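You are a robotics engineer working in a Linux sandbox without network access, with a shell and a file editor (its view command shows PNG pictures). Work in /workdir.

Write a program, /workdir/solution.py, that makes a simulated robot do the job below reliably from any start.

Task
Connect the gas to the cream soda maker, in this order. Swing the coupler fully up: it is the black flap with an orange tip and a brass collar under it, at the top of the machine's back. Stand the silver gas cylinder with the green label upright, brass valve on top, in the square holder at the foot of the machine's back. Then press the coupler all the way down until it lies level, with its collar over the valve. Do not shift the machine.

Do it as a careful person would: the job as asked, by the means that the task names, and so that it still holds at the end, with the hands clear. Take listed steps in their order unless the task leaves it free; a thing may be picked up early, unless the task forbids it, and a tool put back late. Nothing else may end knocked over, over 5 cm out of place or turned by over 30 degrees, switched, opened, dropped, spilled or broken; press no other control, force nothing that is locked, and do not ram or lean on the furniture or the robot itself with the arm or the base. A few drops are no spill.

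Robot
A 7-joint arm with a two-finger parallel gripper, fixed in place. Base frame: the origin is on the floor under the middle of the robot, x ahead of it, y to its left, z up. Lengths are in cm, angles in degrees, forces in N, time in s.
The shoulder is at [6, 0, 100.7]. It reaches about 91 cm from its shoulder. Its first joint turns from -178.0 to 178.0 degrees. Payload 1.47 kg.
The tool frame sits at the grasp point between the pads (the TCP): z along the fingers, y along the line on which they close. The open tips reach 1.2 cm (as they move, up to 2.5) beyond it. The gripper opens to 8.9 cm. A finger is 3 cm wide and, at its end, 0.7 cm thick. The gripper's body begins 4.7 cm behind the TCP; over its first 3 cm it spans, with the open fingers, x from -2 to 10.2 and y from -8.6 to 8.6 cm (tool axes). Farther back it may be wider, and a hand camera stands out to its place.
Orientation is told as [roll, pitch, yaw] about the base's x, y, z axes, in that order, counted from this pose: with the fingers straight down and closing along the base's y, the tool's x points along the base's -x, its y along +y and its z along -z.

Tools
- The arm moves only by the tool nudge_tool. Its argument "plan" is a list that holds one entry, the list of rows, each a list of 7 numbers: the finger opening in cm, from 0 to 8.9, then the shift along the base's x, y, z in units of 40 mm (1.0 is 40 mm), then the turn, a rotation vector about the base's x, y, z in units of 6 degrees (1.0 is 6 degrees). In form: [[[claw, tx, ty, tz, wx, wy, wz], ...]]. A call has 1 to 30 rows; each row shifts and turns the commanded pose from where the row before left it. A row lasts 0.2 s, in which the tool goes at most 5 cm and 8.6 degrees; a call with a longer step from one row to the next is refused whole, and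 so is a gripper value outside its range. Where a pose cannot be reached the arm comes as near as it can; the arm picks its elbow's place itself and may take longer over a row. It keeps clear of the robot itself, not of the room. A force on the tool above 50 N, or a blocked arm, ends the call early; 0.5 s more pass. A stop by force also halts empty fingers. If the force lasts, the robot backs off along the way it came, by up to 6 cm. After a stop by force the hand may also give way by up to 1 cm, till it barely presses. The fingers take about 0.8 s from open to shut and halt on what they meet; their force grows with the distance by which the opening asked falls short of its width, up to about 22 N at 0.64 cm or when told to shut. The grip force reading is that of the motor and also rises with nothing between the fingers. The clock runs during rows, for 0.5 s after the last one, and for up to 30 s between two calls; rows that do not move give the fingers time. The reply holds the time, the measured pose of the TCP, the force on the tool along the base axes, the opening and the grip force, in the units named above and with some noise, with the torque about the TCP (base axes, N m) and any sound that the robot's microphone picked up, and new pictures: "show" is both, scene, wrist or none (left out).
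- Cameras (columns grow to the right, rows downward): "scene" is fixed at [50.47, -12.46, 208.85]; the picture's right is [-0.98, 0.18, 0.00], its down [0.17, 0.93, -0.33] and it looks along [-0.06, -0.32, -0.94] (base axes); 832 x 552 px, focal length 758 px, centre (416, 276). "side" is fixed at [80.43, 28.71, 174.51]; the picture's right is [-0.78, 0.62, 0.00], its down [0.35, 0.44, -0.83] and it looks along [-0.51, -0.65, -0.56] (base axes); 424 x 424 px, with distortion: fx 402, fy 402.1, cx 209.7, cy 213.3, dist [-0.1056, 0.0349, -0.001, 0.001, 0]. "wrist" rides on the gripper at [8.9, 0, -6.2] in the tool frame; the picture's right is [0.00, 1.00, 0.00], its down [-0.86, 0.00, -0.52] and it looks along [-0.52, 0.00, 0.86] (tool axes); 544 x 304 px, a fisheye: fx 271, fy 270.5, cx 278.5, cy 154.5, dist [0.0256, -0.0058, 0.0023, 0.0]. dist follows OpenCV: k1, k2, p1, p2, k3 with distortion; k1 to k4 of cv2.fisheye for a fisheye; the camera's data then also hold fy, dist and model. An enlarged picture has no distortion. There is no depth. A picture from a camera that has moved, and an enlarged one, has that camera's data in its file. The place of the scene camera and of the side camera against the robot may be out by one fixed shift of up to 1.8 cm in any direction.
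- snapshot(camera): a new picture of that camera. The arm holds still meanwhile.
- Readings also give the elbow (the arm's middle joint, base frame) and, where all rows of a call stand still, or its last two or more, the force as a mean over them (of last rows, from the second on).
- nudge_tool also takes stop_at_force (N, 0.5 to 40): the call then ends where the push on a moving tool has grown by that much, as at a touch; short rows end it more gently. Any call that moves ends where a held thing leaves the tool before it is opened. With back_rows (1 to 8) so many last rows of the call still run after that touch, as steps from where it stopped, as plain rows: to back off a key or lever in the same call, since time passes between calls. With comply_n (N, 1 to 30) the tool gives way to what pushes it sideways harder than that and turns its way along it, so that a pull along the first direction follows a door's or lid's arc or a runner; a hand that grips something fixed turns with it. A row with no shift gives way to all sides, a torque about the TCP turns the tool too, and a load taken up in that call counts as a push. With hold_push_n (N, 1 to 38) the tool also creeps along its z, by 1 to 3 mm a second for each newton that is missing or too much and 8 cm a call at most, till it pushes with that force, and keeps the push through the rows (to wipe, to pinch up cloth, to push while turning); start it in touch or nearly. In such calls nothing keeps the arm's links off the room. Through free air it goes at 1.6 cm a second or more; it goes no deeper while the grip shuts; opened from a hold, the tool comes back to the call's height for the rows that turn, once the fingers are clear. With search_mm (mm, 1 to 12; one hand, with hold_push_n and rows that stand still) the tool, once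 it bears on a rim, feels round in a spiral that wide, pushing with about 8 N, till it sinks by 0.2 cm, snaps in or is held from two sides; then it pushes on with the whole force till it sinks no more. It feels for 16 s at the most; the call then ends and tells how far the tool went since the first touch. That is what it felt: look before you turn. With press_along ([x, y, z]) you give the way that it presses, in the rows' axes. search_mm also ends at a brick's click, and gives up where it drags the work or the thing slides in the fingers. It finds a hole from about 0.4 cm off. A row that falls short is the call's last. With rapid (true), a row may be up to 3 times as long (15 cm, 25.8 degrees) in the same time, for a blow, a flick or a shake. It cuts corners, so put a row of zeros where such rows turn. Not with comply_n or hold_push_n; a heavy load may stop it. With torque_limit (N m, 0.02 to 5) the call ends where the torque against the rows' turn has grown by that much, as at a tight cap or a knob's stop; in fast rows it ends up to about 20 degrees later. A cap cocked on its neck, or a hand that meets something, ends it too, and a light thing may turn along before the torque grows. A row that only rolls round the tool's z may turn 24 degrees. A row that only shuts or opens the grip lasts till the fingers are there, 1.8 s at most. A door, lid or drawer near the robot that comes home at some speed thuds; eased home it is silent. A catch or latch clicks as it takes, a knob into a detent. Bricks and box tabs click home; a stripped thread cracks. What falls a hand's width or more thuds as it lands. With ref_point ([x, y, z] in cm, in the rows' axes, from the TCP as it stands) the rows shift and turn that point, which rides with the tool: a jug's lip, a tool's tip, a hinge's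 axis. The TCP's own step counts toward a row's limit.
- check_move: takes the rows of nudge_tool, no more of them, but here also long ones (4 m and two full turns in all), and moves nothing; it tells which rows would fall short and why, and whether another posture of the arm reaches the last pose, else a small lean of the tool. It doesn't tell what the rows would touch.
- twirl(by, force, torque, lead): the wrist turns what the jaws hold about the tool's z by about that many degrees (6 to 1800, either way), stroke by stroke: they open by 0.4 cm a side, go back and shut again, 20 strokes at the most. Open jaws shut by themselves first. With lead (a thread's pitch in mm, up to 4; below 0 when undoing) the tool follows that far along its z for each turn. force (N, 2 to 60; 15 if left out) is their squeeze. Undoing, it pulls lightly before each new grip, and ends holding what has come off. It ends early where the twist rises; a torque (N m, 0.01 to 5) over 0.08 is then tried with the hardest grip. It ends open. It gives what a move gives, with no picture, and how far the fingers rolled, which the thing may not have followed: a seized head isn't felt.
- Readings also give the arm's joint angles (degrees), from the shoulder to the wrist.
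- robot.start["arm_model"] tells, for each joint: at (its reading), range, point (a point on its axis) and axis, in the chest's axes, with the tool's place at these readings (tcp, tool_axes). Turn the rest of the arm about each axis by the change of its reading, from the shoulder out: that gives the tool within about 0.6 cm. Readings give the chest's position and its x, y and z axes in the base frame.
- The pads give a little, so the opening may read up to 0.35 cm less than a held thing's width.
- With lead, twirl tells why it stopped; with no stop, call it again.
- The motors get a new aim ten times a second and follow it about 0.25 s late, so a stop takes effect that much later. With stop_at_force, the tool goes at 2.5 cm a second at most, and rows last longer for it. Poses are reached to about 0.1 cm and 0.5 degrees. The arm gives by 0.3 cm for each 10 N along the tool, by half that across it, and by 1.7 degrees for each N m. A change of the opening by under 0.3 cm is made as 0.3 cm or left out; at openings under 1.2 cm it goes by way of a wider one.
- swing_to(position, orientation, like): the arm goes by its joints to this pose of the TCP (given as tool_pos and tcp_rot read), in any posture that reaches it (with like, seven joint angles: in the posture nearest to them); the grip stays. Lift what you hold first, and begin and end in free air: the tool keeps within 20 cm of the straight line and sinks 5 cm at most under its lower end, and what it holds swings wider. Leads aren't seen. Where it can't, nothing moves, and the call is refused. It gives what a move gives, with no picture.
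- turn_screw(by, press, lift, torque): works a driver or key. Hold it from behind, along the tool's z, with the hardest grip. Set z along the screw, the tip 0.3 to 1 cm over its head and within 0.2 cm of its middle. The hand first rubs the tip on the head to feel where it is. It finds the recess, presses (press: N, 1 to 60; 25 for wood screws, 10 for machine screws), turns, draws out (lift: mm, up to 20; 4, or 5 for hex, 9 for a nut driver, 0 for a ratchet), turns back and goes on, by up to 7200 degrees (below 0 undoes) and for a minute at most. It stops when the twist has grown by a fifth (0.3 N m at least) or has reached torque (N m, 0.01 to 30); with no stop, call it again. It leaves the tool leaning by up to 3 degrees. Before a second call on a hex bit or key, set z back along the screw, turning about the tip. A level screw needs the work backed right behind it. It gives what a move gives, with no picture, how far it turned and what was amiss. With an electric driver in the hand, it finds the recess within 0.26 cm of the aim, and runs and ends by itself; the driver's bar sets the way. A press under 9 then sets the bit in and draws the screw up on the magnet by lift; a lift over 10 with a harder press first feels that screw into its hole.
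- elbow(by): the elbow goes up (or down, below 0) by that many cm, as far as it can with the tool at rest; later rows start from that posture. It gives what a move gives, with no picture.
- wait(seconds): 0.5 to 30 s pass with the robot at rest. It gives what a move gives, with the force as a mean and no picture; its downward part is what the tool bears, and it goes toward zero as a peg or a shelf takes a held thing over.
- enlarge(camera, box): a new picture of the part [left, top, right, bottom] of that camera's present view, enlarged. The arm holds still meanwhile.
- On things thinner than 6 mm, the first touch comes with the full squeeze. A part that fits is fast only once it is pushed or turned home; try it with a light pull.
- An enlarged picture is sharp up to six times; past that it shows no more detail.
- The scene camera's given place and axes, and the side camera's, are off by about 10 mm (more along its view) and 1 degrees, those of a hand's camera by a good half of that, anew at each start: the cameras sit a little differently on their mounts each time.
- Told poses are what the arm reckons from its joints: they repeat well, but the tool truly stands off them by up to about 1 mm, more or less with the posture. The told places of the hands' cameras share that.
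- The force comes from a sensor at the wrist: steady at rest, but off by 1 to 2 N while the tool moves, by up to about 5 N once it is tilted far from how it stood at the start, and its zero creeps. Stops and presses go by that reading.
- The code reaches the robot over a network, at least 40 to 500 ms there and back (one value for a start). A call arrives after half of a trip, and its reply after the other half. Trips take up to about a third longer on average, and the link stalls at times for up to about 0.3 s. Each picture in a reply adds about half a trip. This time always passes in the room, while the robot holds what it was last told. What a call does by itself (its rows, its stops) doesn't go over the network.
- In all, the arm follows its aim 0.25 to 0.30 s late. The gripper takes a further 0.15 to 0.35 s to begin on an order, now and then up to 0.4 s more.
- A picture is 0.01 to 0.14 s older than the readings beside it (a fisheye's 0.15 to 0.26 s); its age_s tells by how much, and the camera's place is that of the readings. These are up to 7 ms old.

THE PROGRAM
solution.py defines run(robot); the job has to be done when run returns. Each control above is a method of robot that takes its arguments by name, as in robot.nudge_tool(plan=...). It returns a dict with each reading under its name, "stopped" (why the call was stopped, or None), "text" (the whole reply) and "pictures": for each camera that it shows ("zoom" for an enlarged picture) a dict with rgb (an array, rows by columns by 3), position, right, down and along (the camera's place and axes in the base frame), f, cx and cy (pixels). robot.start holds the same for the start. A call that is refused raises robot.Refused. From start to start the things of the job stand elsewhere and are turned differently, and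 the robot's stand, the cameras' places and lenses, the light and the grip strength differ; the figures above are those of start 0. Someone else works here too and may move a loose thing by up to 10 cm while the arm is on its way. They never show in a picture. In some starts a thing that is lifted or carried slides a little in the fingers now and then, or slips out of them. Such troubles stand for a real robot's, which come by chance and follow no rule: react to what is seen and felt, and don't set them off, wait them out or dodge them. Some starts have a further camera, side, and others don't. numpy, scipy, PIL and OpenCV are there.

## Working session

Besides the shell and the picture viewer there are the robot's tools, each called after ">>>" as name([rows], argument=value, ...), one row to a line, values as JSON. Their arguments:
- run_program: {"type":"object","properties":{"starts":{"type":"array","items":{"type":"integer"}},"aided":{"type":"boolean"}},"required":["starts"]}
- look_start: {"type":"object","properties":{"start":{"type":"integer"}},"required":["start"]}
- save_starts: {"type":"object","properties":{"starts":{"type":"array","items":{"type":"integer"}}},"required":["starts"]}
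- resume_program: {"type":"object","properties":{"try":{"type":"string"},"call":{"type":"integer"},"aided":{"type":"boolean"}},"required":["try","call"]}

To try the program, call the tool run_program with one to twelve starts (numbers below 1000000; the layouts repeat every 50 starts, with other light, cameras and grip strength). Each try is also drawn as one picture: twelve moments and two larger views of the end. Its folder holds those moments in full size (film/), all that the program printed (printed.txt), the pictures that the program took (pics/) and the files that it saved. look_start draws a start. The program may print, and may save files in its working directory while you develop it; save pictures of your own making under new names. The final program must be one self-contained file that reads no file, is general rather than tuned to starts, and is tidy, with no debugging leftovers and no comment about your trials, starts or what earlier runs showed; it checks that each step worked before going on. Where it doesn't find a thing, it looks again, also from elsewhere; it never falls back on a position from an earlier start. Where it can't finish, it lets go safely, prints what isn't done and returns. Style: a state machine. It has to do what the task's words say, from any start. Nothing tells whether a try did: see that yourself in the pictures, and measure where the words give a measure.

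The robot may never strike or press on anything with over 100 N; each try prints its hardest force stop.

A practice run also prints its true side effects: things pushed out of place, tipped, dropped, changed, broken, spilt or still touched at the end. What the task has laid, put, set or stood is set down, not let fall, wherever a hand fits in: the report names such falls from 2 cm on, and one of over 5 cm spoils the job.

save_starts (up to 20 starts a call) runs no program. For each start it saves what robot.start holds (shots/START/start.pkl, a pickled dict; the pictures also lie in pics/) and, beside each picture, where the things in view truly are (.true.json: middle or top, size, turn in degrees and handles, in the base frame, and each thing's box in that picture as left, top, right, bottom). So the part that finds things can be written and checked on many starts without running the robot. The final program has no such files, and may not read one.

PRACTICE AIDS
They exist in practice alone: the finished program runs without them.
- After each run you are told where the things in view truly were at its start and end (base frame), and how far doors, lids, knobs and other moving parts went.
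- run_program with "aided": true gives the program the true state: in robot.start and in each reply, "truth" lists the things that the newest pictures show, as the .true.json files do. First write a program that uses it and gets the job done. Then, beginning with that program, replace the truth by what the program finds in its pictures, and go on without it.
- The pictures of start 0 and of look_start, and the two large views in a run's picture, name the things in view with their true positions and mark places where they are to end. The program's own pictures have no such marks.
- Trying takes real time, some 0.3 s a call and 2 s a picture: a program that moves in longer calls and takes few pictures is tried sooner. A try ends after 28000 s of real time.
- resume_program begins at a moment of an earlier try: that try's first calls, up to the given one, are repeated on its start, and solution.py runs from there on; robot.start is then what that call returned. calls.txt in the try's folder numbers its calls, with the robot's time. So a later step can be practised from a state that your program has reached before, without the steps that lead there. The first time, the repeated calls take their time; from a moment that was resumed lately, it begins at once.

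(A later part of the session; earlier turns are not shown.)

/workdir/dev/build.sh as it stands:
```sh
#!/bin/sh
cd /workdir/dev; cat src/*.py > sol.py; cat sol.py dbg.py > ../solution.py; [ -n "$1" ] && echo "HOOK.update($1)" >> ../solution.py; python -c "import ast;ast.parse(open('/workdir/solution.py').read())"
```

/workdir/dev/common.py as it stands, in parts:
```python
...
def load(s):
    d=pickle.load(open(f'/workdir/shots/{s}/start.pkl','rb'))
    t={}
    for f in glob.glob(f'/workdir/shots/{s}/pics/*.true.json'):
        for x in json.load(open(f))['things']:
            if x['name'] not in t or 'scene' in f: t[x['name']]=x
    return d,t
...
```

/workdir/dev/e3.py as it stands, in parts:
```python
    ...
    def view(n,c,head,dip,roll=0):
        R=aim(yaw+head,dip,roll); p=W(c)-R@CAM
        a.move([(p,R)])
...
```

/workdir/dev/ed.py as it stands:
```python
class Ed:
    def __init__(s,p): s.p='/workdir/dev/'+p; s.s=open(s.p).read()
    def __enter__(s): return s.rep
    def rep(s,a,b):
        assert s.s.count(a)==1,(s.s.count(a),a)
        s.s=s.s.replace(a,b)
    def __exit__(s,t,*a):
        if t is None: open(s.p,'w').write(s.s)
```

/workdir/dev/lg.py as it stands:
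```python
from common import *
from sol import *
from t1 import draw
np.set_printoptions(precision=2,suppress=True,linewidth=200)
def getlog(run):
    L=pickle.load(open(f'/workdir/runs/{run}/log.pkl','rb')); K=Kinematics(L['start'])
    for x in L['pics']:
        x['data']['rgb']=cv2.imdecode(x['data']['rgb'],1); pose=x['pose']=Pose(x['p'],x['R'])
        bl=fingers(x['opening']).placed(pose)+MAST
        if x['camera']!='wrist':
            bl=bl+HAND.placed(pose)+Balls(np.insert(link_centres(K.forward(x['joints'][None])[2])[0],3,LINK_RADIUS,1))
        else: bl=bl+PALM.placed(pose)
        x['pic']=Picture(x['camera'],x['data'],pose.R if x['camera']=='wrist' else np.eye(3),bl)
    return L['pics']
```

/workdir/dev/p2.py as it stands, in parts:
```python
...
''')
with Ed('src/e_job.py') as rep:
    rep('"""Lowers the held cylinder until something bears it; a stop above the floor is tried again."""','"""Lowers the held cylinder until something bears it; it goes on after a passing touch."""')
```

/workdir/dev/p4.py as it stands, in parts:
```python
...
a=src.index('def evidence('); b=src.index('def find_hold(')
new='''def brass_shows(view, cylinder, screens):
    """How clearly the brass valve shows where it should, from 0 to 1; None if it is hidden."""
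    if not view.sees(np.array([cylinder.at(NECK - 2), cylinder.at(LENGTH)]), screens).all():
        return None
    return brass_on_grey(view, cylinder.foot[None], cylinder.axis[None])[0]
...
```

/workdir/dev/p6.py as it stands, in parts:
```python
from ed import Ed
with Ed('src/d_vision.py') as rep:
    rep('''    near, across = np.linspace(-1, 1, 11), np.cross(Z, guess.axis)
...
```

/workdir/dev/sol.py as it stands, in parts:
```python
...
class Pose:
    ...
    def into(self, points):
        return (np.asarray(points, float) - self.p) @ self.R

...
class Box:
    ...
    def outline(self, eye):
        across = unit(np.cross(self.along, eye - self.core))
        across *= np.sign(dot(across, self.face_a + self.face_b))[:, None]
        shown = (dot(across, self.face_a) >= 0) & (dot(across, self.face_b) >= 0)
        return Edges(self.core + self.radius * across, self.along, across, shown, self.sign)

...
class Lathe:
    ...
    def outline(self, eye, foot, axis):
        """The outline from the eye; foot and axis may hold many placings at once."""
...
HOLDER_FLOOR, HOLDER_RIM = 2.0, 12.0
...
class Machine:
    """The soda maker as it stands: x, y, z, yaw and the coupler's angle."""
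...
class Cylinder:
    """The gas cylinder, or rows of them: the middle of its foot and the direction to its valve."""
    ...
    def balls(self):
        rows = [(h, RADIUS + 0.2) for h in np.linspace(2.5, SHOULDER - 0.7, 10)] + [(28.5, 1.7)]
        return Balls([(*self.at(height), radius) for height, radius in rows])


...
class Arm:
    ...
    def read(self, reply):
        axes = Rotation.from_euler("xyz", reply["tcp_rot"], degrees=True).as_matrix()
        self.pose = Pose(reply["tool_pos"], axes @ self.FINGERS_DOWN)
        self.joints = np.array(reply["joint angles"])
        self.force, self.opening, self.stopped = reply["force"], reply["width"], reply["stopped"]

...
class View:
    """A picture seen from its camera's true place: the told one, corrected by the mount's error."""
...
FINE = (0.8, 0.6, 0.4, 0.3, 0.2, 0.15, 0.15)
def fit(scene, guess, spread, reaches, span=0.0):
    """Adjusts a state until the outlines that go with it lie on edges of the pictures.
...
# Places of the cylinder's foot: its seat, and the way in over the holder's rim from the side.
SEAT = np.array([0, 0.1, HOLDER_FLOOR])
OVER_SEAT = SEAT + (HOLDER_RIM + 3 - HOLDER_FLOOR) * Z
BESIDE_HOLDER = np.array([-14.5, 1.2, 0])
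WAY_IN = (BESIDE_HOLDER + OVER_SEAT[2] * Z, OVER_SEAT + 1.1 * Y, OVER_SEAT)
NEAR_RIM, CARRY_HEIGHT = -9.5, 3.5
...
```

```bash
cd /workdir/dev && python dig.py 028; cd ../runs; grep -v '^      fit track\|^      fit fit_' 028_start116/full.txt | awk '/== cross_rim/{f=1} f' | cut -c1-170 | grep -v swing | head -48
```

```text
028_start110 gap 2.2 off>10: [] ref 0 body 0.79 cpl 0.78 cal 0.86 [-2.9, 110.3, 109.8, 109.9, -1.4] ev 0.6 slide [(0.4, 0.54), (-0.2, 0.71)]  THUD
028_start111 gap 2.4 off>10: [12] ref 0 body 0.79 cpl 0.75 cal 0.87 [-3.1, 110.2, 110.3, 110.2, -1.2] ev 0.6 slide [(-0.8, 0.48), (-0.4, 0.8), (-0.3, 0.68), (-0.3, 0.79)]  THUD
028_start113 gap -4.3 off>10: [] ref 1 body 0.85 cpl 0.75 cal 0.79 [-3.1, 110.3, 110.4, 110.4, 110.5, 110.5, 110.7, 110.6, 110.5, 110.6, 110.6, 110.7, 110.6] ev 0.6 slide []  THUDTHUD
028_start114 gap 2.8 off>10: [15] ref 0 body 0.77 cpl 0.76 cal 0.78 [-3.0, 109.7, 109.8, 109.6, -0.6] ev 0.61 slide [(3.0, 0.86), (-0.2, 0.79), (-0.3, 0.84), (-0.2, 0.85)]  
028_start115 gap 1.0 off>10: [16] ref 0 body 0.76 cpl 0.80 cal 0.81 [-3.1, 110.3, 110.0, 110.0, 109.9, 109.9, -1.2] ev 0.56 slide [(3.0, 0.72), (-0.0, 0.68), (0.1, 0.5), (9.4, 0.73), (9.4, 0.73), (0.0, 0.76)]  THUD
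028_start116 gap 2.8 off>10: [] ref 0 body 0.80 cpl 0.66 cal 0.82 [-3.0, 109.7, 109.7, 109.7, -1.3] ev 0.56 slide [(-0.2, 0.7), (-0.2, 0.75), (-0.2, 0.75)]  THUD
028_start117 gap 1.8 off>10: [] ref 0 body 0.80 cpl 0.78 cal 0.87 [-3.0, 110.2, 109.9, 109.9, -0.5] ev 0.58 slide [(-0.1, 0.78), (-0.1, 0.81), (-0.1, 0.81)]  THUD
028_start118 gap 4.5 off>10: [18] ref 0 body 0.79 cpl 0.70 cal 0.89 [-3.1, 110.1, 109.9, 110.0, 109.9, -0.8] ev 0.58 slide [(3.7, 0.72), (-0.2, 0.71), (-0.4, 0.71), (0.1, 0.76)]  
== cross_rim
   #100 pic 26 wrist true cyl [-14.52   1.67  30.51] tilt 0 in hand [-1.47 -0.12  0.32]
      fit find_hold [-0.21  0.21  0.21  0.01] shares [0.75]
      fit find_hold [3.43 0.78 0.19 1.36] shares [0.31]
      fit find_hold [3.98 0.8  0.2  1.66] shares [0.34]
      fit find_hold [ 5.26  0.95  0.07 -0.19] shares [0.29]
      fit find_hold [7.51 0.93 0.15 0.8 ] shares [0.1]
   #101 nudge t=141.0 [-9.71  1.83 31.85] [  41   31   85   94 -106   89   96] gap 10.5 F [ -0.1   0.2 -11. ] T [ 0.05 -0.04 -0.03] w 5.92 rows 5  
   #102 nudge t=146.2 [-0.19  0.66 31.82] [  69   46   68   65 -117   89   86] gap 8.3 F [ -0.4   0.1 -10.7] T [ 0.02  0.   -0.04] w 5.92 rows 23  
   -> State.SET_IN machine [  8.25  74.3   89.49 110.24 109.65] cyl None cpu 0.4
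== set_in
   #103 nudge t=152.3 [-0.11  0.67 18.99] [  64   50   66   80 -121   89  101] gap 7.5 F [-0.5  0.4 -9.2] T [ 0.07 -0.05 -0.04] w 5.92 rows 30 stopped in row 28: the forc
   #104 pic 27 wrist true cyl [-0.15  0.74 17.51] tilt 0 in hand [-1.45  0.01  0.31]
      fit find_hold [-0.19  0.2   0.24 -0.12] shares [0.75]
      fit find_hold [3.72 0.82 0.18 1.51] shares [0.32]
      fit find_hold [ 5.3   0.96  0.11 -0.3 ] shares [0.33]
      fit find_hold [ 5.3   0.96  0.09 -0.24] shares [0.27]
      fit find_hold [7.52 0.89 0.17 0.58] shares [0.12]
   #105 nudge t=154.7 [-0.11  0.55 18.9 ] [  64   51   66   80 -121   89  101] gap 7.5 F [-0.1  0.  -0.6] T [ 0.06 -0.03  0.01] w 7.68 rows 1  
   #106 nudge t=157.5 [-2.29  7.12 30.75] [  68   42   71   75 -114   96   92] gap 8.5 F [-0.1  0.4 -0.9] T [ 0.06 -0.05 -0.06] w 7.68 rows 11  
   -> State.ASSESS machine [  8.25  74.3   89.49 110.24 109.65] cyl (array([ 8.11, 74.27, 91.67]), array([0.03, 0.14, 2.18]), array([0., 0., 1.])) cpu 0.4
== assess
   #107 pic 28 scene true cyl [-0.11  0.84 17.51] tilt 0 in hand [-11.03  -0.15   9.88]
   #108 pic 29 wrist true cyl [-0.11  0.84 17.51] tilt 0 in hand [-11.03  -0.15   9.88]
        evidence scene+wrist [-0.24  0.06  2.  ]  0.38
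   -> State.PRESS_COUPLER machine [  8.25  74.3   89.49 110.24 109.66] cyl (array([ 8.27, 74.05, 91.49]), array([-0.24,  0.06,  2.  ]), array([0., 0., 1.])) cpu 0.5
== press_coupler
   #109 nudge t=160.1 [-2.3   7.1  30.77] [  68   42   71   75 -114   96   92] gap 8.5 F [ 0.1  0.3 -0.7] T [ 0.05 -0.02 -0.03] w 0.0 rows 1  
   #117 pic 30 scene true cyl [-0.11  0.84 17.51] tilt 0 in hand [-25.72 -13.88  13.61]
   #118 pic 31 wrist true cyl [-0.11  0.84 17.51] tilt 0 in hand [-25.72 -13.88  13.61]
   #119 nudge t=173.9 [ -1.8  -13.07  43.31] [ 41  42  63  63 -27  11 -10] gap 8.7 F [-0.3  0.2 -0.6] T [ 0.07  0.12 -0.03] w 0.0 rows 12  
   #120 nudge t=180.5 [-1.77  1.26 43.27] [ 45  19  49  87 -26  -2  11] gap 11.3 F [-0.1  0.5 -0.4] T [0.06 0.12 0.  ] w 0.0 rows 30  
   #121 nudge t=182.7 [-1.82  3.55 39.79] [ 54  15  36  95 -26  -9  16] gap 10.8 F [0.2 0.5 0.3] T [-0.06  0.12  0.03] w 0.0 rows 8  
   #122 nudge t=186.5 [-1.85  3.68 38.38] [ 64  14  24  98 -22 -17  14] gap 9.9 F [-0.4  1.   1.1] T [ 0.07  0.12 -0.05] w 0.0 rows 23 stopped in row 17: the force on the
   #123 nudge t=187.5 [-1.77  3.74 39.77] [ 54  15  36  95 -27  -9  17] gap 10.7 F [-0.6  0.3 -0.3] T [ 0.04  0.11 -0.06] w 0.0 rows 2  
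   #124 nudge t=190.1 [-13.22   6.79  44.53] [-36  18 126 111 -49  -2  34] gap 12.2 F [-0.8  0.5 -0.5] T [ 0.05  0.11 -0.09] w 0.0 rows 10  
   -> State.ASSESS machine [  8.25  74.3   89.49 110.24 109.66] cyl (array([ 8.27, 74.05, 91.49]), array([-0.24,  0.06,  2.  ]), array([0., 0., 1.])) cpu 0.5
== assess
   #125 pic 32 scene true cyl [-0.11  0.84 17.51] tilt 0 in hand [-24.78   2.4   17.82]
   #126 pic 33 wrist true cyl [-0.11  0.84 17.51] tilt 0 in hand [-24.78   2.4   17.82]
   -> State.FINISH machine [  8.25  74.3   89.49 110.24  -1.26] cyl (array([ 8.27, 74.05, 91.49]), array([-0.24,  0.06,  2.  ]), array([0., 0., 1.])) cpu 0.3
== finish
Done: the gas is connected; the machine is 0.0 cm from where it was.
   -> None machine [  8.25  74.3   89.49 110.24  -1.26] cyl (array([ 8.27, 74.05, 91.49]), array([-0.24,  0.06,  2.  ]), array([0., 0., 1.])) cpu 0.0
```

View /workdir/runs/028_start113/film.png

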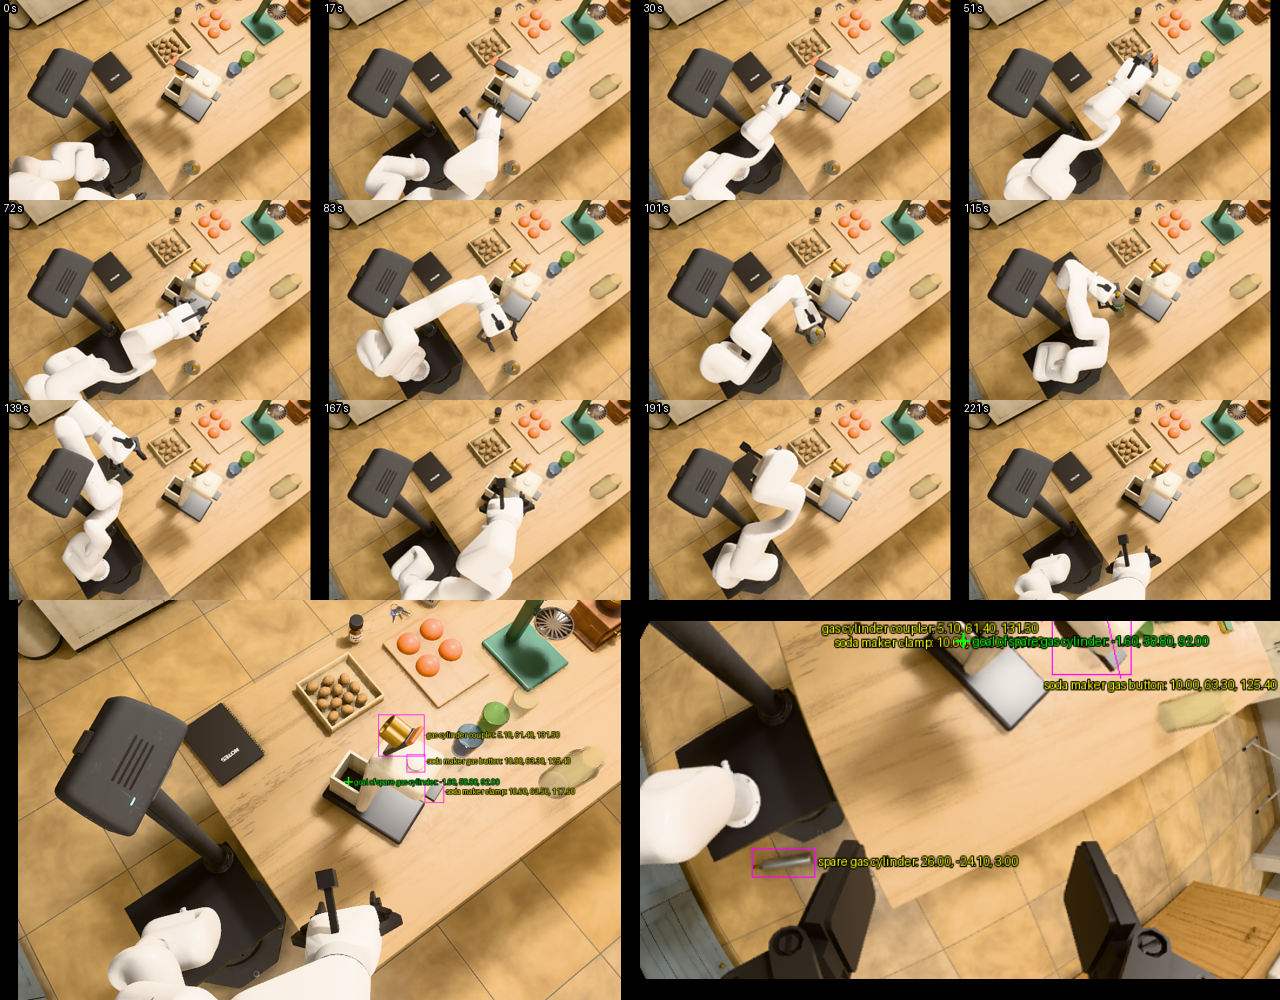

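```bash
cd /workdir/dev && cat l2.py c1.py; grep -v '^      fit\|evidence' ../runs/028_start113/full.txt | awk '/HOOK/{f=1} f' | cut -c1-170 | grep -B6 -A6 'gap -\|REFUSED' | head -70
```

```text
import pickle,sys,time
from lg import *
import sol
def views_of(o,pics=None):
    K=Kinematics(o['start']); vs=[]
    for x in pics or o['pics']:
        data=dict(x['data'],rgb=cv2.imdecode(x['data']['rgb'],1)); pose=Pose(x['p'],x['R']); bl=fingers(x['opening']).placed(pose)+MAST
        bl=bl+PALM.placed(pose) if x['camera']=='wrist' else bl+HAND.placed(pose)+Balls(np.insert(link_centres(K.forward(x['joints'][None])[2])[0],3,LINK_RADIUS,1))
        vs.append(View(Picture(x['camera'],data,pose.R if x['camera']=='wrist' else np.eye(3),bl),o['pics'][0]['mounts'][x['camera']]))
    return vs
ITEMS=pickle.load(open('find_items.pkl','rb'))
if __name__=='__main__':
    ims=[]
    for o in ITEMS:
        if o['truth']['tilt']<60: continue
        vs=views_of(o); m=Machine(o['machine']); t=time.process_time(); c=find_cylinder(vs,m); ctr=np.array(o['truth']['centre'])
        print(o['name'],o['i'],len(vs),m.frame.into(ctr),None if c is None else (c.lies,c.at(15)-ctr),'%.1f'%(time.process_time()-t),flush=True)
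import glob,sys,time
from lg import *
import sol
runs=sorted(d.split('/')[-1] for a in sys.argv[1:] for d in glob.glob(f'/workdir/runs/{a}*'))
for run in runs:
    P=getlog(run); S=[x for x in P if x['state']=='survey']
    T={t['name']:t for x in P[:12] for t in x['truth'] or []}
    bay=T.get('gas cylinder bay'); 
    if not bay: continue
    true=np.r_[bay.get('top',bay.get('centre'))[:2],90,bay['yaw']]
    guess=Machine(S[0]['machine']); others=[Cylinder(*S[0]['cyl']).balls()] if S[0]['cyl'] else []
    pictures=[x['pic'] for x in S]; cameras=list(S[0]['mounts'])
    def mounts(state): return dict(zip(cameras, state[5:].reshape(-1, 6)))
    def scene(state):
        machine = Machine(state[:5]); views = [View(p, mounts(state)[p.camera]) for p in pictures]
        return [(view, machine.outline(view.eye), [machine, *others]) for view in views]
    spread = [3, 3, 0.5, 2, 1]
    for camera in cameras: spread += [0.7] * 6 if camera == "wrist" else [1.5] * 3 + [1.0] * 3
    r=fit(scene, np.r_[guess.state, np.zeros(6 * len(cameras))], spread, FINE, span=4.0)
    r2=fit(scene, r.state, spread, FINE[1:], span=1.0)
    print(run,r.state[:4]-true,'%.2f'%r.shares.min(),'|',r2.state[:4]-true,'%.2f'%r2.shares.min(),flush=True)
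HOOK dropped topple
Setback in CARRY: test drop
== recover
   #75 wait t=123.6 [-13.29   5.23  37.57] [ 62  32 103  79 -93 140  99] gap -0.4 F [-0.1  0.1  0.3] T [-0.03  0.07 -0.04] w 8.88   
   #76 nudge t=125.0 [-13.3    5.25  37.67] [ 62  32 103  79 -93 140  99] gap -0.4 F [-0.4  0.1  0.6] T [-0.04  0.09 -0.05] w 7.68 rows 1  
   #77 nudge t=128.2 [-13.12  12.58  43.42] [ 100   44  104   55 -140  158   76] gap -4.3 F [-0.4 -0.1  0.2] T [ 0.    0.04 -0.03] w 7.68 rows 9  
   -> State.ASSESS machine [ -1.75  58.74  89.98 110.03 110.28] cyl None cpu 0.0
== assess
   #78 pic 17 scene true cyl [-87.34   2.29 -86.98] tilt 90 in hand [-109.49   66.65   78.66]
   #79 pic 18 wrist true cyl [-87.34   2.29 -86.98] tilt 90 in hand [-109.49   66.65   78.66]
   -> State.LOOK_AROUND machine [ -1.75  58.74  89.98 110.03 110.39] cyl None cpu 3.6
== look_around
Setback in LOOK_AROUND: the place is out of the arm's reach
== recover
   #80 wait t=133.9 [-13.11  12.57  43.43] [ 100   44  104   56 -140  158   76] gap -4.3 F [-0.3 -0.2  0.1] T [ 0.01  0.03 -0.01] w 7.68   
   #81 nudge t=134.9 [-13.11  12.57  43.43] [ 100   44  104   56 -140  158   76] gap -4.3 F [-0.3 -0.2  0.2] T [ 0.    0.05 -0.01] w 7.68 rows 2  
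   -> State.ASSESS machine [ -1.75  58.74  89.98 110.03 110.39] cyl None cpu 0.0
== assess
   #82 pic 19 scene true cyl [-87.34   2.29 -86.98] tilt 90 in hand [-109.44   66.77   78.65]
   #83 pic 20 wrist true cyl [-87.34   2.29 -86.98] tilt 90 in hand [-109.44   66.77   78.65]
   -> State.LOOK_AROUND machine [ -1.75  58.74  89.98 110.03 110.42] cyl None cpu 3.5
== look_around
   REFUSED swing_to it found no way there; nothing moved [  85.   40.  102.   60. -141.  153.   58.]
   #84 swing t=140.9 [-13.85  -1.62  40.05] [  78   44  122   42 -120  152   60] gap -2.2 F [0.1 0.2 0.3] T [-0.04  0.05 -0.02] w 7.68 off-like 2   
   #85 swing t=142.4 [-17.85  -5.51  38.92] [  68   42  123   36 -105  153   38] gap 1.3 F [0.8 0.1 0. ] T [-0.01  0.08  0.  ] w 7.68 off-like 6 [  69.   44.  129.   37. 
   #86 swing t=143.8 [-22.45  -8.24  38.64] [ 57  43 132  33 -94 156  19] gap 6.5 F [-0.5  0.  -0.5] T [-0.03 -0.06  0.01] w 7.68 off-like 6 [  59.   44.  135.   32. -100
   #87 swing t=145.3 [-27.6  -10.18  39.34] [ 49  42 137  26 -86 160  -5] gap 10.5 F [-0.5 -0.2  0.5] T [ 0.   -0.09  0.01] w 7.68 off-like 4   
   #88 swing t=146.8 [-33.11 -11.43  40.39] [ 39  43 146  23 -76 163 -24] gap 10.5 F [ 0.3  0.7 -0.3] T [-0.12  0.04  0.03] w 7.68 off-like 2   
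   #89 swing t=148.3 [-39.12 -12.05  41.83] [ 30  43 154  20 -65 165 -43] gap 10.5 F [-0.1  0.2 -0.2] T [-0.04  0.    0.02] w 7.68 off-like 2   
   #90 swing t=149.7 [-34.68 -15.19  43.91] [ 15  49 146  38 -54 143 -48] gap 9.7 F [ 0.1 -0.7  0.5] T [ 0.07 -0.01 -0.04] w 7.68 off-like 6 [ 18.  49. 151.  37. -60. 145
```

```bash
cd /workdir/dev && cat lg.py | head -30; cat > c2.py <<'EOF'
import glob,sys,pickle,numpy as np
from sol import *
np.set_printoptions(precision=2,suppress=True,linewidth=200)
for d in sorted(sum((glob.glob(f'/workdir/runs/{a}*') for a in sys.argv[1:]),[])):
    try: P=pickle.load(open(d+'/log.pkl','rb'))['pics']
    except OSError: continue
    T={t['name']:t for x in P[:14] for t in x['truth'] or []}; bay=T.get('gas cylinder bay')
    A=[x for x in P if x['state']=='assess']
    if not bay or not A: continue
    true=Machine([*bay.get('top',bay.get('centre'))[:2],90,bay['yaw'],0]); m=A[0]['machine']
    c=[t for t in P[-1]['truth'] or [] if t['name']=='spare gas cylinder']
    print(d[14:],'side' if 'side' in A[0]['mounts'] else '    ','err',true.frame.into(m[:3]),'%5.2f'%(m[3]-bay['yaw']),'bayz',bay.get('top',bay.get('centre'))[2],'cyl',true.frame.into(c[0]['centre'])[:2] if c else '','mount',A[0]['mounts']['wrist'])
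EOF
python c2.py 018 023 024 025 026 027 028
```

```text
from common import *
from sol import *
from t1 import draw
np.set_printoptions(precision=2,suppress=True,linewidth=200)
def getlog(run):
    L=pickle.load(open(f'/workdir/runs/{run}/log.pkl','rb')); K=Kinematics(L['start'])
    for x in L['pics']:
        x['data']['rgb']=cv2.imdecode(x['data']['rgb'],1); pose=x['pose']=Pose(x['p'],x['R'])
        bl=fingers(x['opening']).placed(pose)+MAST
        if x['camera']!='wrist':
            bl=bl+HAND.placed(pose)+Balls(np.insert(link_centres(K.forward(x['joints'][None])[2])[0],3,LINK_RADIUS,1))
        else: bl=bl+PALM.placed(pose)
        x['pic']=Picture(x['camera'],x['data'],pose.R if x['camera']=='wrist' else np.eye(3),bl)
    return L['pics']
018_start0 side err [-0.08 -0.03  0.05]  0.21 bayz 92.0 cyl [-0.09 -0.04] mount [-1.22  0.48  0.09  0.13  0.61  0.36]
018_start16 side err [-0.2   0.05 -0.  ]  0.12 bayz 92.0 cyl [-0.09  0.03] mount [-0.57  0.08  0.46 -0.36  0.22 -0.27]
018_start19 side err [-0.09 -0.01  0.15]  0.13 bayz 92.0 cyl [-0.04  0.09] mount [-0.25 -0.32 -0.08  0.14  0.07 -0.09]
018_start2 side err [ 0.18 -0.07 -0.18]  0.04 bayz 92.0 cyl [0.37 0.39] mount [-0.36  0.46  0.32 -0.04  0.24 -0.31]
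018_start20 side err [ 0.09  0.15 -0.15]  0.27 bayz 92.0 cyl [0.04 0.41] mount [-0.46  0.1   0.36  0.13 -0.02 -0.54]
018_start4 side err [ 0.09  0.09 -0.05]  0.30 bayz 92.0 cyl [0.18 0.08] mount [-0.02  0.74  0.74  0.03 -0.28 -0.38]
018_start5 side err [-0.16  0.06 -0.15]  0.24 bayz 92.0 cyl [-0.13  0.27] mount [ 0.43  0.13 -0.89  0.08  0.18 -0.31]
018_start6 side err [ 0.04  0.02 -0.1 ] -0.00 bayz 92.0 cyl [-0.03 -0.09] mount [-0.2  -0.75 -0.2  -0.11 -0.35  0.24]
018_start7 side err [-0.11  0.02 -0.09] -0.06 bayz 92.0 cyl [-0.13  0.27] mount [ 0.1   0.35  0.43 -0.01  0.06  0.09]
018_start8 side err [-0.11  0.03 -0.11]  0.15 bayz 92.0 cyl [-0.06  0.13] mount [ 0.55  0.   -0.21  0.06 -0.52 -0.01]
023_start59 side err [-0.02  0.12  0.01]  0.11 bayz 92.0 cyl [ 0.49 -3.19] mount [ 0.72  0.41 -0.08  0.79 -0.38 -0.1 ]
023_start60 side err [-0.08  0.07  0.04]  0.05 bayz 92.0 cyl [-0.04  0.31] mount [ 1.1  -0.14 -1.   -0.48 -0.02  0.22]
023_start61 side err [ 0.05  0.12 -0.01]  0.16 bayz 92.0 cyl [-0.04  0.31] mount [ 0.17 -0.35  0.01  0.61 -0.22 -1.03]
023_start62 side err [ 0.03 -0.08  0.11]  0.10 bayz 92.0 cyl [ 0.18 -0.38] mount [ 0.46  0.09 -1.25  0.17  0.3   0.3 ]
023_start64 side err [ 0.16 -0.14 -0.06] -0.04 bayz 92.0 cyl [0.13 0.06] mount [ 0.11 -0.37  0.   -0.5  -0.02 -0.1 ]
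023_start67 side err [-0.2   0.1   0.02]  0.21 bayz 92.0 cyl [-0.12  0.26] mount [-0.41  0.11  0.13  0.48 -0.23 -0.7 ]
023_start68 side err [-0.07  0.01  0.25]  0.02 bayz 92.0 cyl [-0.13  0.27] mount [ 1.13  0.02 -0.66  0.73  0.09 -0.24]
023_start71 side err [ 0.02  0.22 -0.01]  0.10 bayz 92.0 cyl [-0.08  0.4 ] mount [ 0.3   0.02  0.06 -0.45 -0.22  0.14]
023_start72 side err [0.01 0.16 0.05]  0.29 bayz 92.0 cyl [0.01 0.22] mount [-0.46  0.3   0.74 -0.06  0.11 -0.3 ]
023_start73 side err [ 0.04 -0.04 -0.01]  0.16 bayz 92.0 cyl [0.1  0.28] mount [ 0.    0.19  0.5   1.01 -0.33  0.17]
023_start75 side err [ 0.02  0.05 -0.16]  0.27 bayz 92.0 cyl [0.01 0.22] mount [ 0.16  0.24 -0.47  0.07 -0.49  0.27]
024_start1 side err [ 0.21  0.06 -0.01] -0.02 bayz 92.0 cyl [0.1  0.27] mount [ 0.46  0.48 -0.26 -0.13  0.52  0.12]
024_start13 side err [-0.13 -0.    0.01]  0.18 bayz 92.0 cyl [-0.09  0.35] mount [-0.48 -0.5   0.05 -0.21  0.06  0.51]
024_start19 side err [ 0.25 -0.25 -0.04]  0.12 bayz 92.0 cyl [0.31 0.04] mount [-0.36 -0.18  0.3  -0.1   0.01 -0.1 ]
024_start20 side err [-0.15  0.23  0.04]  0.32 bayz 92.0 cyl [ 0.03 -0.22] mount [-0.31  0.04  0.07  0.07 -0.04 -0.46]
024_start21 side err [ 0.2   0.1  -0.17]  0.24 bayz 92.0 cyl [-0.04  0.31] mount [-0.69  0.28  0.55  0.07  0.02 -0.07]
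024_start3 side err [-0.18  0.06  0.09]  0.03 bayz 92.0 cyl [-0.13 -0.06] mount [ 0.15 -0.1  -0.77 -0.02 -0.31 -0.05]
024_start59 side err [-0.03  0.14  0.01]  0.14 bayz 92.0 cyl [0.05 0.36] mount [ 0.73  0.39 -0.11  0.79 -0.37 -0.11]
024_start6 side err [ 0.02 -0.01 -0.07]  0.20 bayz 92.0 cyl [0.13 0.06] mount [-0.19 -0.72 -0.21 -0.02 -0.31  0.17]
025_start50 side err [0.07 0.01 0.08]  0.33 bayz 92.0 cyl [-0.04  0.09] mount [-0.64 -0.17  1.49 -0.23 -0.24  0.23]
025_start52 side err [-0.1  -0.01  0.1 ] -0.09 bayz 92.0 cyl [-0.09 -0.04] mount [ 0.82  0.24 -0.74  0.01 -0.45  0.82]
025_start54 side err [-0.1  -0.09 -0.08]  0.04 bayz 92.0 cyl [-0.13  0.05] mount [-0.19 -0.11  0.8  -0.19 -0.31 -0.45]
025_start55 side err [ 0.05  0.02 -0.09]  0.10 bayz 92.0 cyl [0.1  0.49] mount [ 0.2   0.97  0.31 -0.32  0.39  0.74]
025_start57 side err [ 0.09 -0.03 -0.07]  0.16 bayz 92.0 cyl [0.19 0.31] mount [-0.89  0.35  0.74  0.28 -0.57  0.08]
025_start58 side err [-0.35  0.03  0.23]  0.10 bayz 92.0 cyl [-0.38 -0.18] mount [ 0.12 -0.22 -0.4   0.44 -0.07  0.3 ]
025_start76 side err [0.02 0.13 0.07]  0.09 bayz 92.0 cyl [0.1  0.27] mount [-0.79 -0.64  0.2   0.33  0.03 -0.42]
025_start77 side err [ 0.1  -0.06 -0.12]  0.06 bayz 92.0 cyl [0.07 0.19] mount [-0.14 -0.16  0.17 -0.24 -0.09 -0.23]
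025_start78 side err [-0.31  0.07  0.21]  0.44 bayz 92.0 cyl [-0.27 -0.13] mount [ 0.26  0.27 -0.03  0.69 -0.2   0.36]
025_start79 side err [-0.11 -0.06 -0.05] -0.11 bayz 92.0 cyl [-0.06  0.13] mount [-1.42  0.03  0.19 -0.26  0.08  0.17]
026_start100      err [ 0.09  0.07 -0.05]  0.24 bayz 92.0 cyl [-1.9   2.65] mount [ 0.33 -0.26 -0.18 -0.04  0.08  0.48]
026_start102      err [-0.12  0.07  0.03]  0.06 bayz 92.0 cyl [0.51 0.57] mount [ 0.76 -0.27 -0.76  0.08 -0.56  0.05]
026_start104      err [-0.09  0.12  0.1 ]  0.29 bayz 92.0 cyl [-2.45  1.95] mount [ 0.32 -0.39 -0.5  -0.06  0.16  0.54]
026_start108      err [ 0.01  0.03 -0.  ]  0.16 bayz 92.0 cyl [-0.99 -0.38] mount [ 0.17 -0.25 -0.38 -0.4  -0.15 -0.12]
026_start109      err [ 0.03 -0.01  0.07]  0.09 bayz 92.0 cyl [-2.88  2.63] mount [ 0.6  -0.31 -0.68  0.1  -0.08  0.18]
026_start112      err [0.11 0.04 0.04]  0.34 bayz 92.0 cyl [-0.96 -0.29] mount [-0.06 -0.39  0.15 -0.28 -0.66 -0.73]
027_start100 side err [ 0.09  0.06 -0.04]  0.25 bayz 92.0 cyl [-0.16  0.59] mount [ 0.34 -0.25 -0.18 -0.02  0.06  0.48]
027_start101 side err [ 0.3  -0.07 -0.19]  0.23 bayz 92.0 cyl [0.15 0.4 ] mount [ 0.12  0.77 -0.47  0.06 -0.09  0.02]
027_start103 side err [0.02 0.02 0.  ]  0.03 bayz 92.0 cyl [0.07 0.19] mount [-0.18  0.43  0.3  -0.28  0.02  0.16]
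027_start104 side err [-0.07  0.11  0.08]  0.27 bayz 92.0 cyl [-0.13  0.05] mount [ 0.28 -0.39 -0.49 -0.06  0.2   0.53]
027_start105 side err [-0.29  0.13  0.21]  0.17 bayz 92.0 cyl [-0.18  0.14] mount [-0.24 -0.14 -0.12  0.29  0.09 -0.35]
027_start106 side err [-0.2   0.03 -0.02]  0.03 bayz 92.0 cyl [-0.15  0.16] mount [ 0.32  0.08 -0.4   0.33 -0.05  0.12]
027_start107 side err [-0.08 -0.01  0.21]  0.21 bayz 92.0 cyl [-0.05 -0.13] mount [-0.   -0.09  0.08 -0.11 -0.08 -0.17]
027_start108 side err [-0.21  0.06  0.13]  0.17 bayz 92.0 cyl [-0.06  0.13] mount [ 0.3  -0.31 -0.61 -0.39 -0.14 -0.13]
028_start110      err [-0.03  0.1  -0.08]  0.26 bayz 92.0 cyl [0.01 0.22] mount [-0.62  0.18  0.41  0.34  0.39  0.37]
028_start111      err [-0.2   0.06  0.05]  0.22 bayz 92.0 cyl [-0.22  0.23] mount [-0.48 -0.01  0.18  0.05 -0.15  0.36]
028_start113      err [-0.04  0.07 -0.02]  0.03 bayz 92.0 cyl [-87.37   2.32] mount [-0.34 -0.06 -0.8   0.2  -0.01 -0.14]
028_start114      err [-0.53  0.2   0.16]  0.34 bayz 92.0 cyl [-0.26 -0.12] mount [ 0.66 -0.25 -0.4   0.49 -0.05 -0.37]
028_start116      err [ 0.49 -0.12 -0.51]  0.24 bayz 92.0 cyl [0.37 0.72] mount [-0.75  0.66  0.71 -0.44  0.06  0.42]
028_start117      err [ 0.07 -0.17 -0.12]  0.19 bayz 92.0 cyl [0.07 0.19] mount [-0.03  0.17  0.18  0.12 -0.01  0.49]
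028_start118      err [-0.17  0.09  0.13]  0.20 bayz 92.0 cyl [-0.13  0.05] mount [-0.08 -0.18  0.93  0.29  0.06 -0.13]
```

```bash
cd /workdir/dev && cat > c3.py <<'EOF'
import glob,sys,time
from lg import *
import sol
runs=sorted(d.split('/')[-1] for a in sys.argv[2:] for d in glob.glob(f'/workdir/runs/{a}*'))[int(sys.argv[1])::2]
for run in runs:
    P=getlog(run); S=[x for x in P if x['state']=='survey' and x['camera']!='side']
    T={t['name']:t for x in P[:14] for t in x['truth'] or []}
    bay=T.get('gas cylinder bay'); 
    if not bay: continue
    true=Machine([*bay.get('top',bay.get('centre'))[:2],90,bay['yaw'],0])
    guess=Machine(S[0]['machine']); others=[Cylinder(*S[0]['cyl']).balls()] if S[0]['cyl'] else []
    pictures=[x['pic'] for x in S]; cameras=['scene','wrist']
    def mounts(state): return dict(zip(cameras, state[5:].reshape(-1, 6)))
    def scene(state):
        machine = Machine(state[:5]); views = [View(p, mounts(state)[p.camera]) for p in pictures]
        return [(view, machine.outline(view.eye), [machine, *others]) for view in views]
    out=[]
    for sz in (0.5,0.1,0.03):
        spread = [3, 3, sz, 2, 1]
        for camera in cameras: spread += [0.7] * 6 if camera == "wrist" else [1.5] * 3 + [1.0] * 3
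        r=fit(scene, np.r_[guess.state, np.zeros(6 * len(cameras))], spread, FINE, span=4.0)
        out.append(np.r_[true.frame.into(r.state[:3]),r.state[13]])
    print(run,*out,flush=True)
EOF
export OMP_NUM_THREADS=1; python c3.py 0 025 027 028 > c1a.txt & python c3.py 1 025 027 028 > c1b.txt; wait; sort c1a.txt c1b.txt; cat c1a.txt c1b.txt | python -c "
import sys,re,numpy as np
A=np.array([[float(x) for x in re.findall(r'-?\d+\.\d*',l)] for l in sys.stdin]).reshape(-1,3,4); print(A.mean(0).round(2)); print(A.std(0).round(2)); print(abs(A).max(0))"
```

```text
025_start50 [0.08 0.01 0.08 1.49] [0.11 0.01 0.05 1.53] [0.16 0.   0.01 1.57]
025_start52 [-0.1  -0.01  0.1  -0.73] [-0.06 -0.02  0.06 -0.69] [ 0.01 -0.03  0.01 -0.62]
025_start54 [-0.11 -0.09 -0.07  0.8 ] [-0.12 -0.09 -0.06  0.78] [-0.16 -0.09 -0.02  0.73]
025_start55 [ 0.05  0.02 -0.09  0.31] [ 0.02  0.02 -0.07  0.28] [-0.04  0.03 -0.02  0.22]
025_start57 [ 0.1  -0.03 -0.07  0.74] [ 0.06 -0.03 -0.04  0.7 ] [ 0.01 -0.03 -0.01  0.65]
025_start58 [-0.35  0.03  0.23 -0.4 ] [-0.23  0.02  0.14 -0.28] [-0.08  0.02  0.03 -0.13]
025_start76 [0.02 0.12 0.07 0.2 ] [0.02 0.12 0.07 0.2 ] [0.05 0.12 0.03 0.23]
025_start77 [ 0.1  -0.06 -0.12  0.17] [ 0.09 -0.06 -0.11  0.16] [ 0.05 -0.04 -0.06  0.12]
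025_start78 [-0.31  0.07  0.2  -0.03] [-0.19  0.07  0.11  0.09] [-0.06  0.07  0.02  0.21]
025_start79 [-0.11 -0.06 -0.05  0.19] [-0.13 -0.06 -0.03  0.17] [-0.16 -0.05 -0.01  0.14]
027_start100 [ 0.1   0.06 -0.05 -0.17] [ 0.09  0.07 -0.04 -0.19] [ 0.05  0.07 -0.01 -0.23]
027_start101 [ 0.3  -0.07 -0.19 -0.47] [ 0.27 -0.07 -0.16 -0.5 ] [ 0.17 -0.09 -0.05 -0.6 ]
027_start103 [0.02 0.02 0.   0.3 ] [0.01 0.02 0.01 0.3 ] [0.01 0.02 0.   0.3 ]
027_start104 [-0.07  0.11  0.08 -0.49] [-0.05  0.11  0.06 -0.47] [-0.01  0.11  0.03 -0.43]
027_start105 [-0.31  0.13  0.23 -0.14] [-0.22  0.12  0.16 -0.04] [-0.03  0.13  0.03  0.14]
027_start106 [-0.2   0.03 -0.02 -0.4 ] [-0.2   0.03 -0.02 -0.4 ] [-0.21  0.03 -0.01 -0.41]
027_start107 [-0.08 -0.01  0.21  0.09] [ 0.05 -0.01  0.11  0.23] [ 0.18 -0.01  0.02  0.36]
027_start108 [-0.21  0.06  0.13 -0.6 ] [-0.16  0.06  0.1  -0.55] [-0.06  0.05  0.02 -0.45]
028_start110 [-0.03  0.1  -0.08  0.41] [-0.04  0.1  -0.07  0.41] [-0.08  0.1  -0.03  0.37]
028_start111 [-0.2   0.06  0.05  0.18] [-0.19  0.06  0.04  0.19] [-0.16  0.06  0.01  0.22]
028_start113 [-0.04  0.07 -0.02 -0.8 ] [-0.04  0.07 -0.01 -0.81] [-0.05  0.07 -0.   -0.82]
028_start114 [-0.53  0.2   0.16 -0.4 ] [-0.47  0.19  0.11 -0.34] [-0.38  0.18  0.02 -0.25]
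028_start116 [ 0.49 -0.12 -0.51  0.71] [ 0.25 -0.12 -0.33  0.49] [-0.1  -0.13 -0.06  0.17]
028_start117 [ 0.07 -0.17 -0.12  0.18] [ 0.06 -0.16 -0.11  0.17] [ 0.   -0.15 -0.06  0.11]
028_start118 [-0.17  0.09  0.13  0.93] [-0.13  0.08  0.1   0.98] [-0.03  0.08  0.02  1.07]
[[-0.06  0.02  0.01  0.08]
 [-0.05  0.02  0.    0.1 ]
 [-0.04  0.02 -0.    0.11]]
[[0.21 0.08 0.16 0.55]
 [0.16 0.08 0.11 0.54]
 [0.12 0.08 0.03 0.53]]
[[0.53 0.2  0.51 1.49]
 [0.47 0.19 0.33 1.53]
 [0.38 0.18 0.06 1.57]]
```

```bash
cd /workdir/dev && cat > /tmp/e.py <<'EOF'
from ed import Ed
with Ed('src/d_vision.py') as rep:
    rep("spread = [3, 3, 0.5, 2, 1]","spread = [3, 3, 0.04, 2, 1]")
with Ed('src/e_job.py') as rep:
    rep("SEAT = np.array([0, 0.1, HOLDER_FLOOR])","SEAT = HOLDER_FLOOR * Z")
    rep("WAY_IN = (BESIDE_HOLDER + OVER_SEAT[2] * Z, OVER_SEAT + 1.1 * Y, OVER_SEAT)","WAY_IN = (BESIDE_HOLDER + OVER_SEAT[2] * Z, OVER_SEAT + BESIDE_HOLDER[1] * Y, OVER_SEAT)")
EOF
PYTHONPATH=. python /tmp/e.py && sh build.sh && python -m pyflakes sol.py 2>&1 | head; python - <<'EOF'
import ast,re,collections
s=open('/workdir/dev/sol.py').read(); t=ast.parse(s)
names=set()
for n in ast.walk(t):
    if isinstance(n,(ast.FunctionDef,ast.ClassDef)): names.add(n.name)
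    if isinstance(n,ast.Name) and isinstance(n.ctx,ast.Store): names.add(n.id)
    if isinstance(n,ast.Attribute) and isinstance(n.ctx,ast.Store): names.add(n.attr)
    if isinstance(n,ast.arg): names.add(n.arg)
loads=collections.Counter()
for n in ast.walk(t):
    if isinstance(n,ast.Name) and isinstance(n.ctx,ast.Load): loads[n.id]+=1
    if isinstance(n,ast.Attribute) and isinstance(n.ctx,ast.Load): loads[n.attr]+=1
print([n for n in names if not loads[n]])
for f in ast.walk(t):
    if isinstance(f,ast.FunctionDef):
        st={n.id for n in ast.walk(f) if isinstance(n,ast.Name) and isinstance(n.ctx,ast.Store)}|{a.arg for a in f.args.args}
        ld={n.id for n in ast.walk(f) if isinstance(n,ast.Name) and isinstance(n.ctx,ast.Load)}
        if st-ld-{'_','self'}: print(f.name,st-ld-{'_','self'})
EOF
```

```text
python3.13: No module named pyflakes
['_', 'drag_out', 'regrip', 'press_coupler', 'recover', 'lift_coupler', 'survey', '__matmul__', 'cross_rim', '__init__', 'assess', 'stand_up', 'pick_up', 'set_in', '__add__', 'look_around', 'locate']
```

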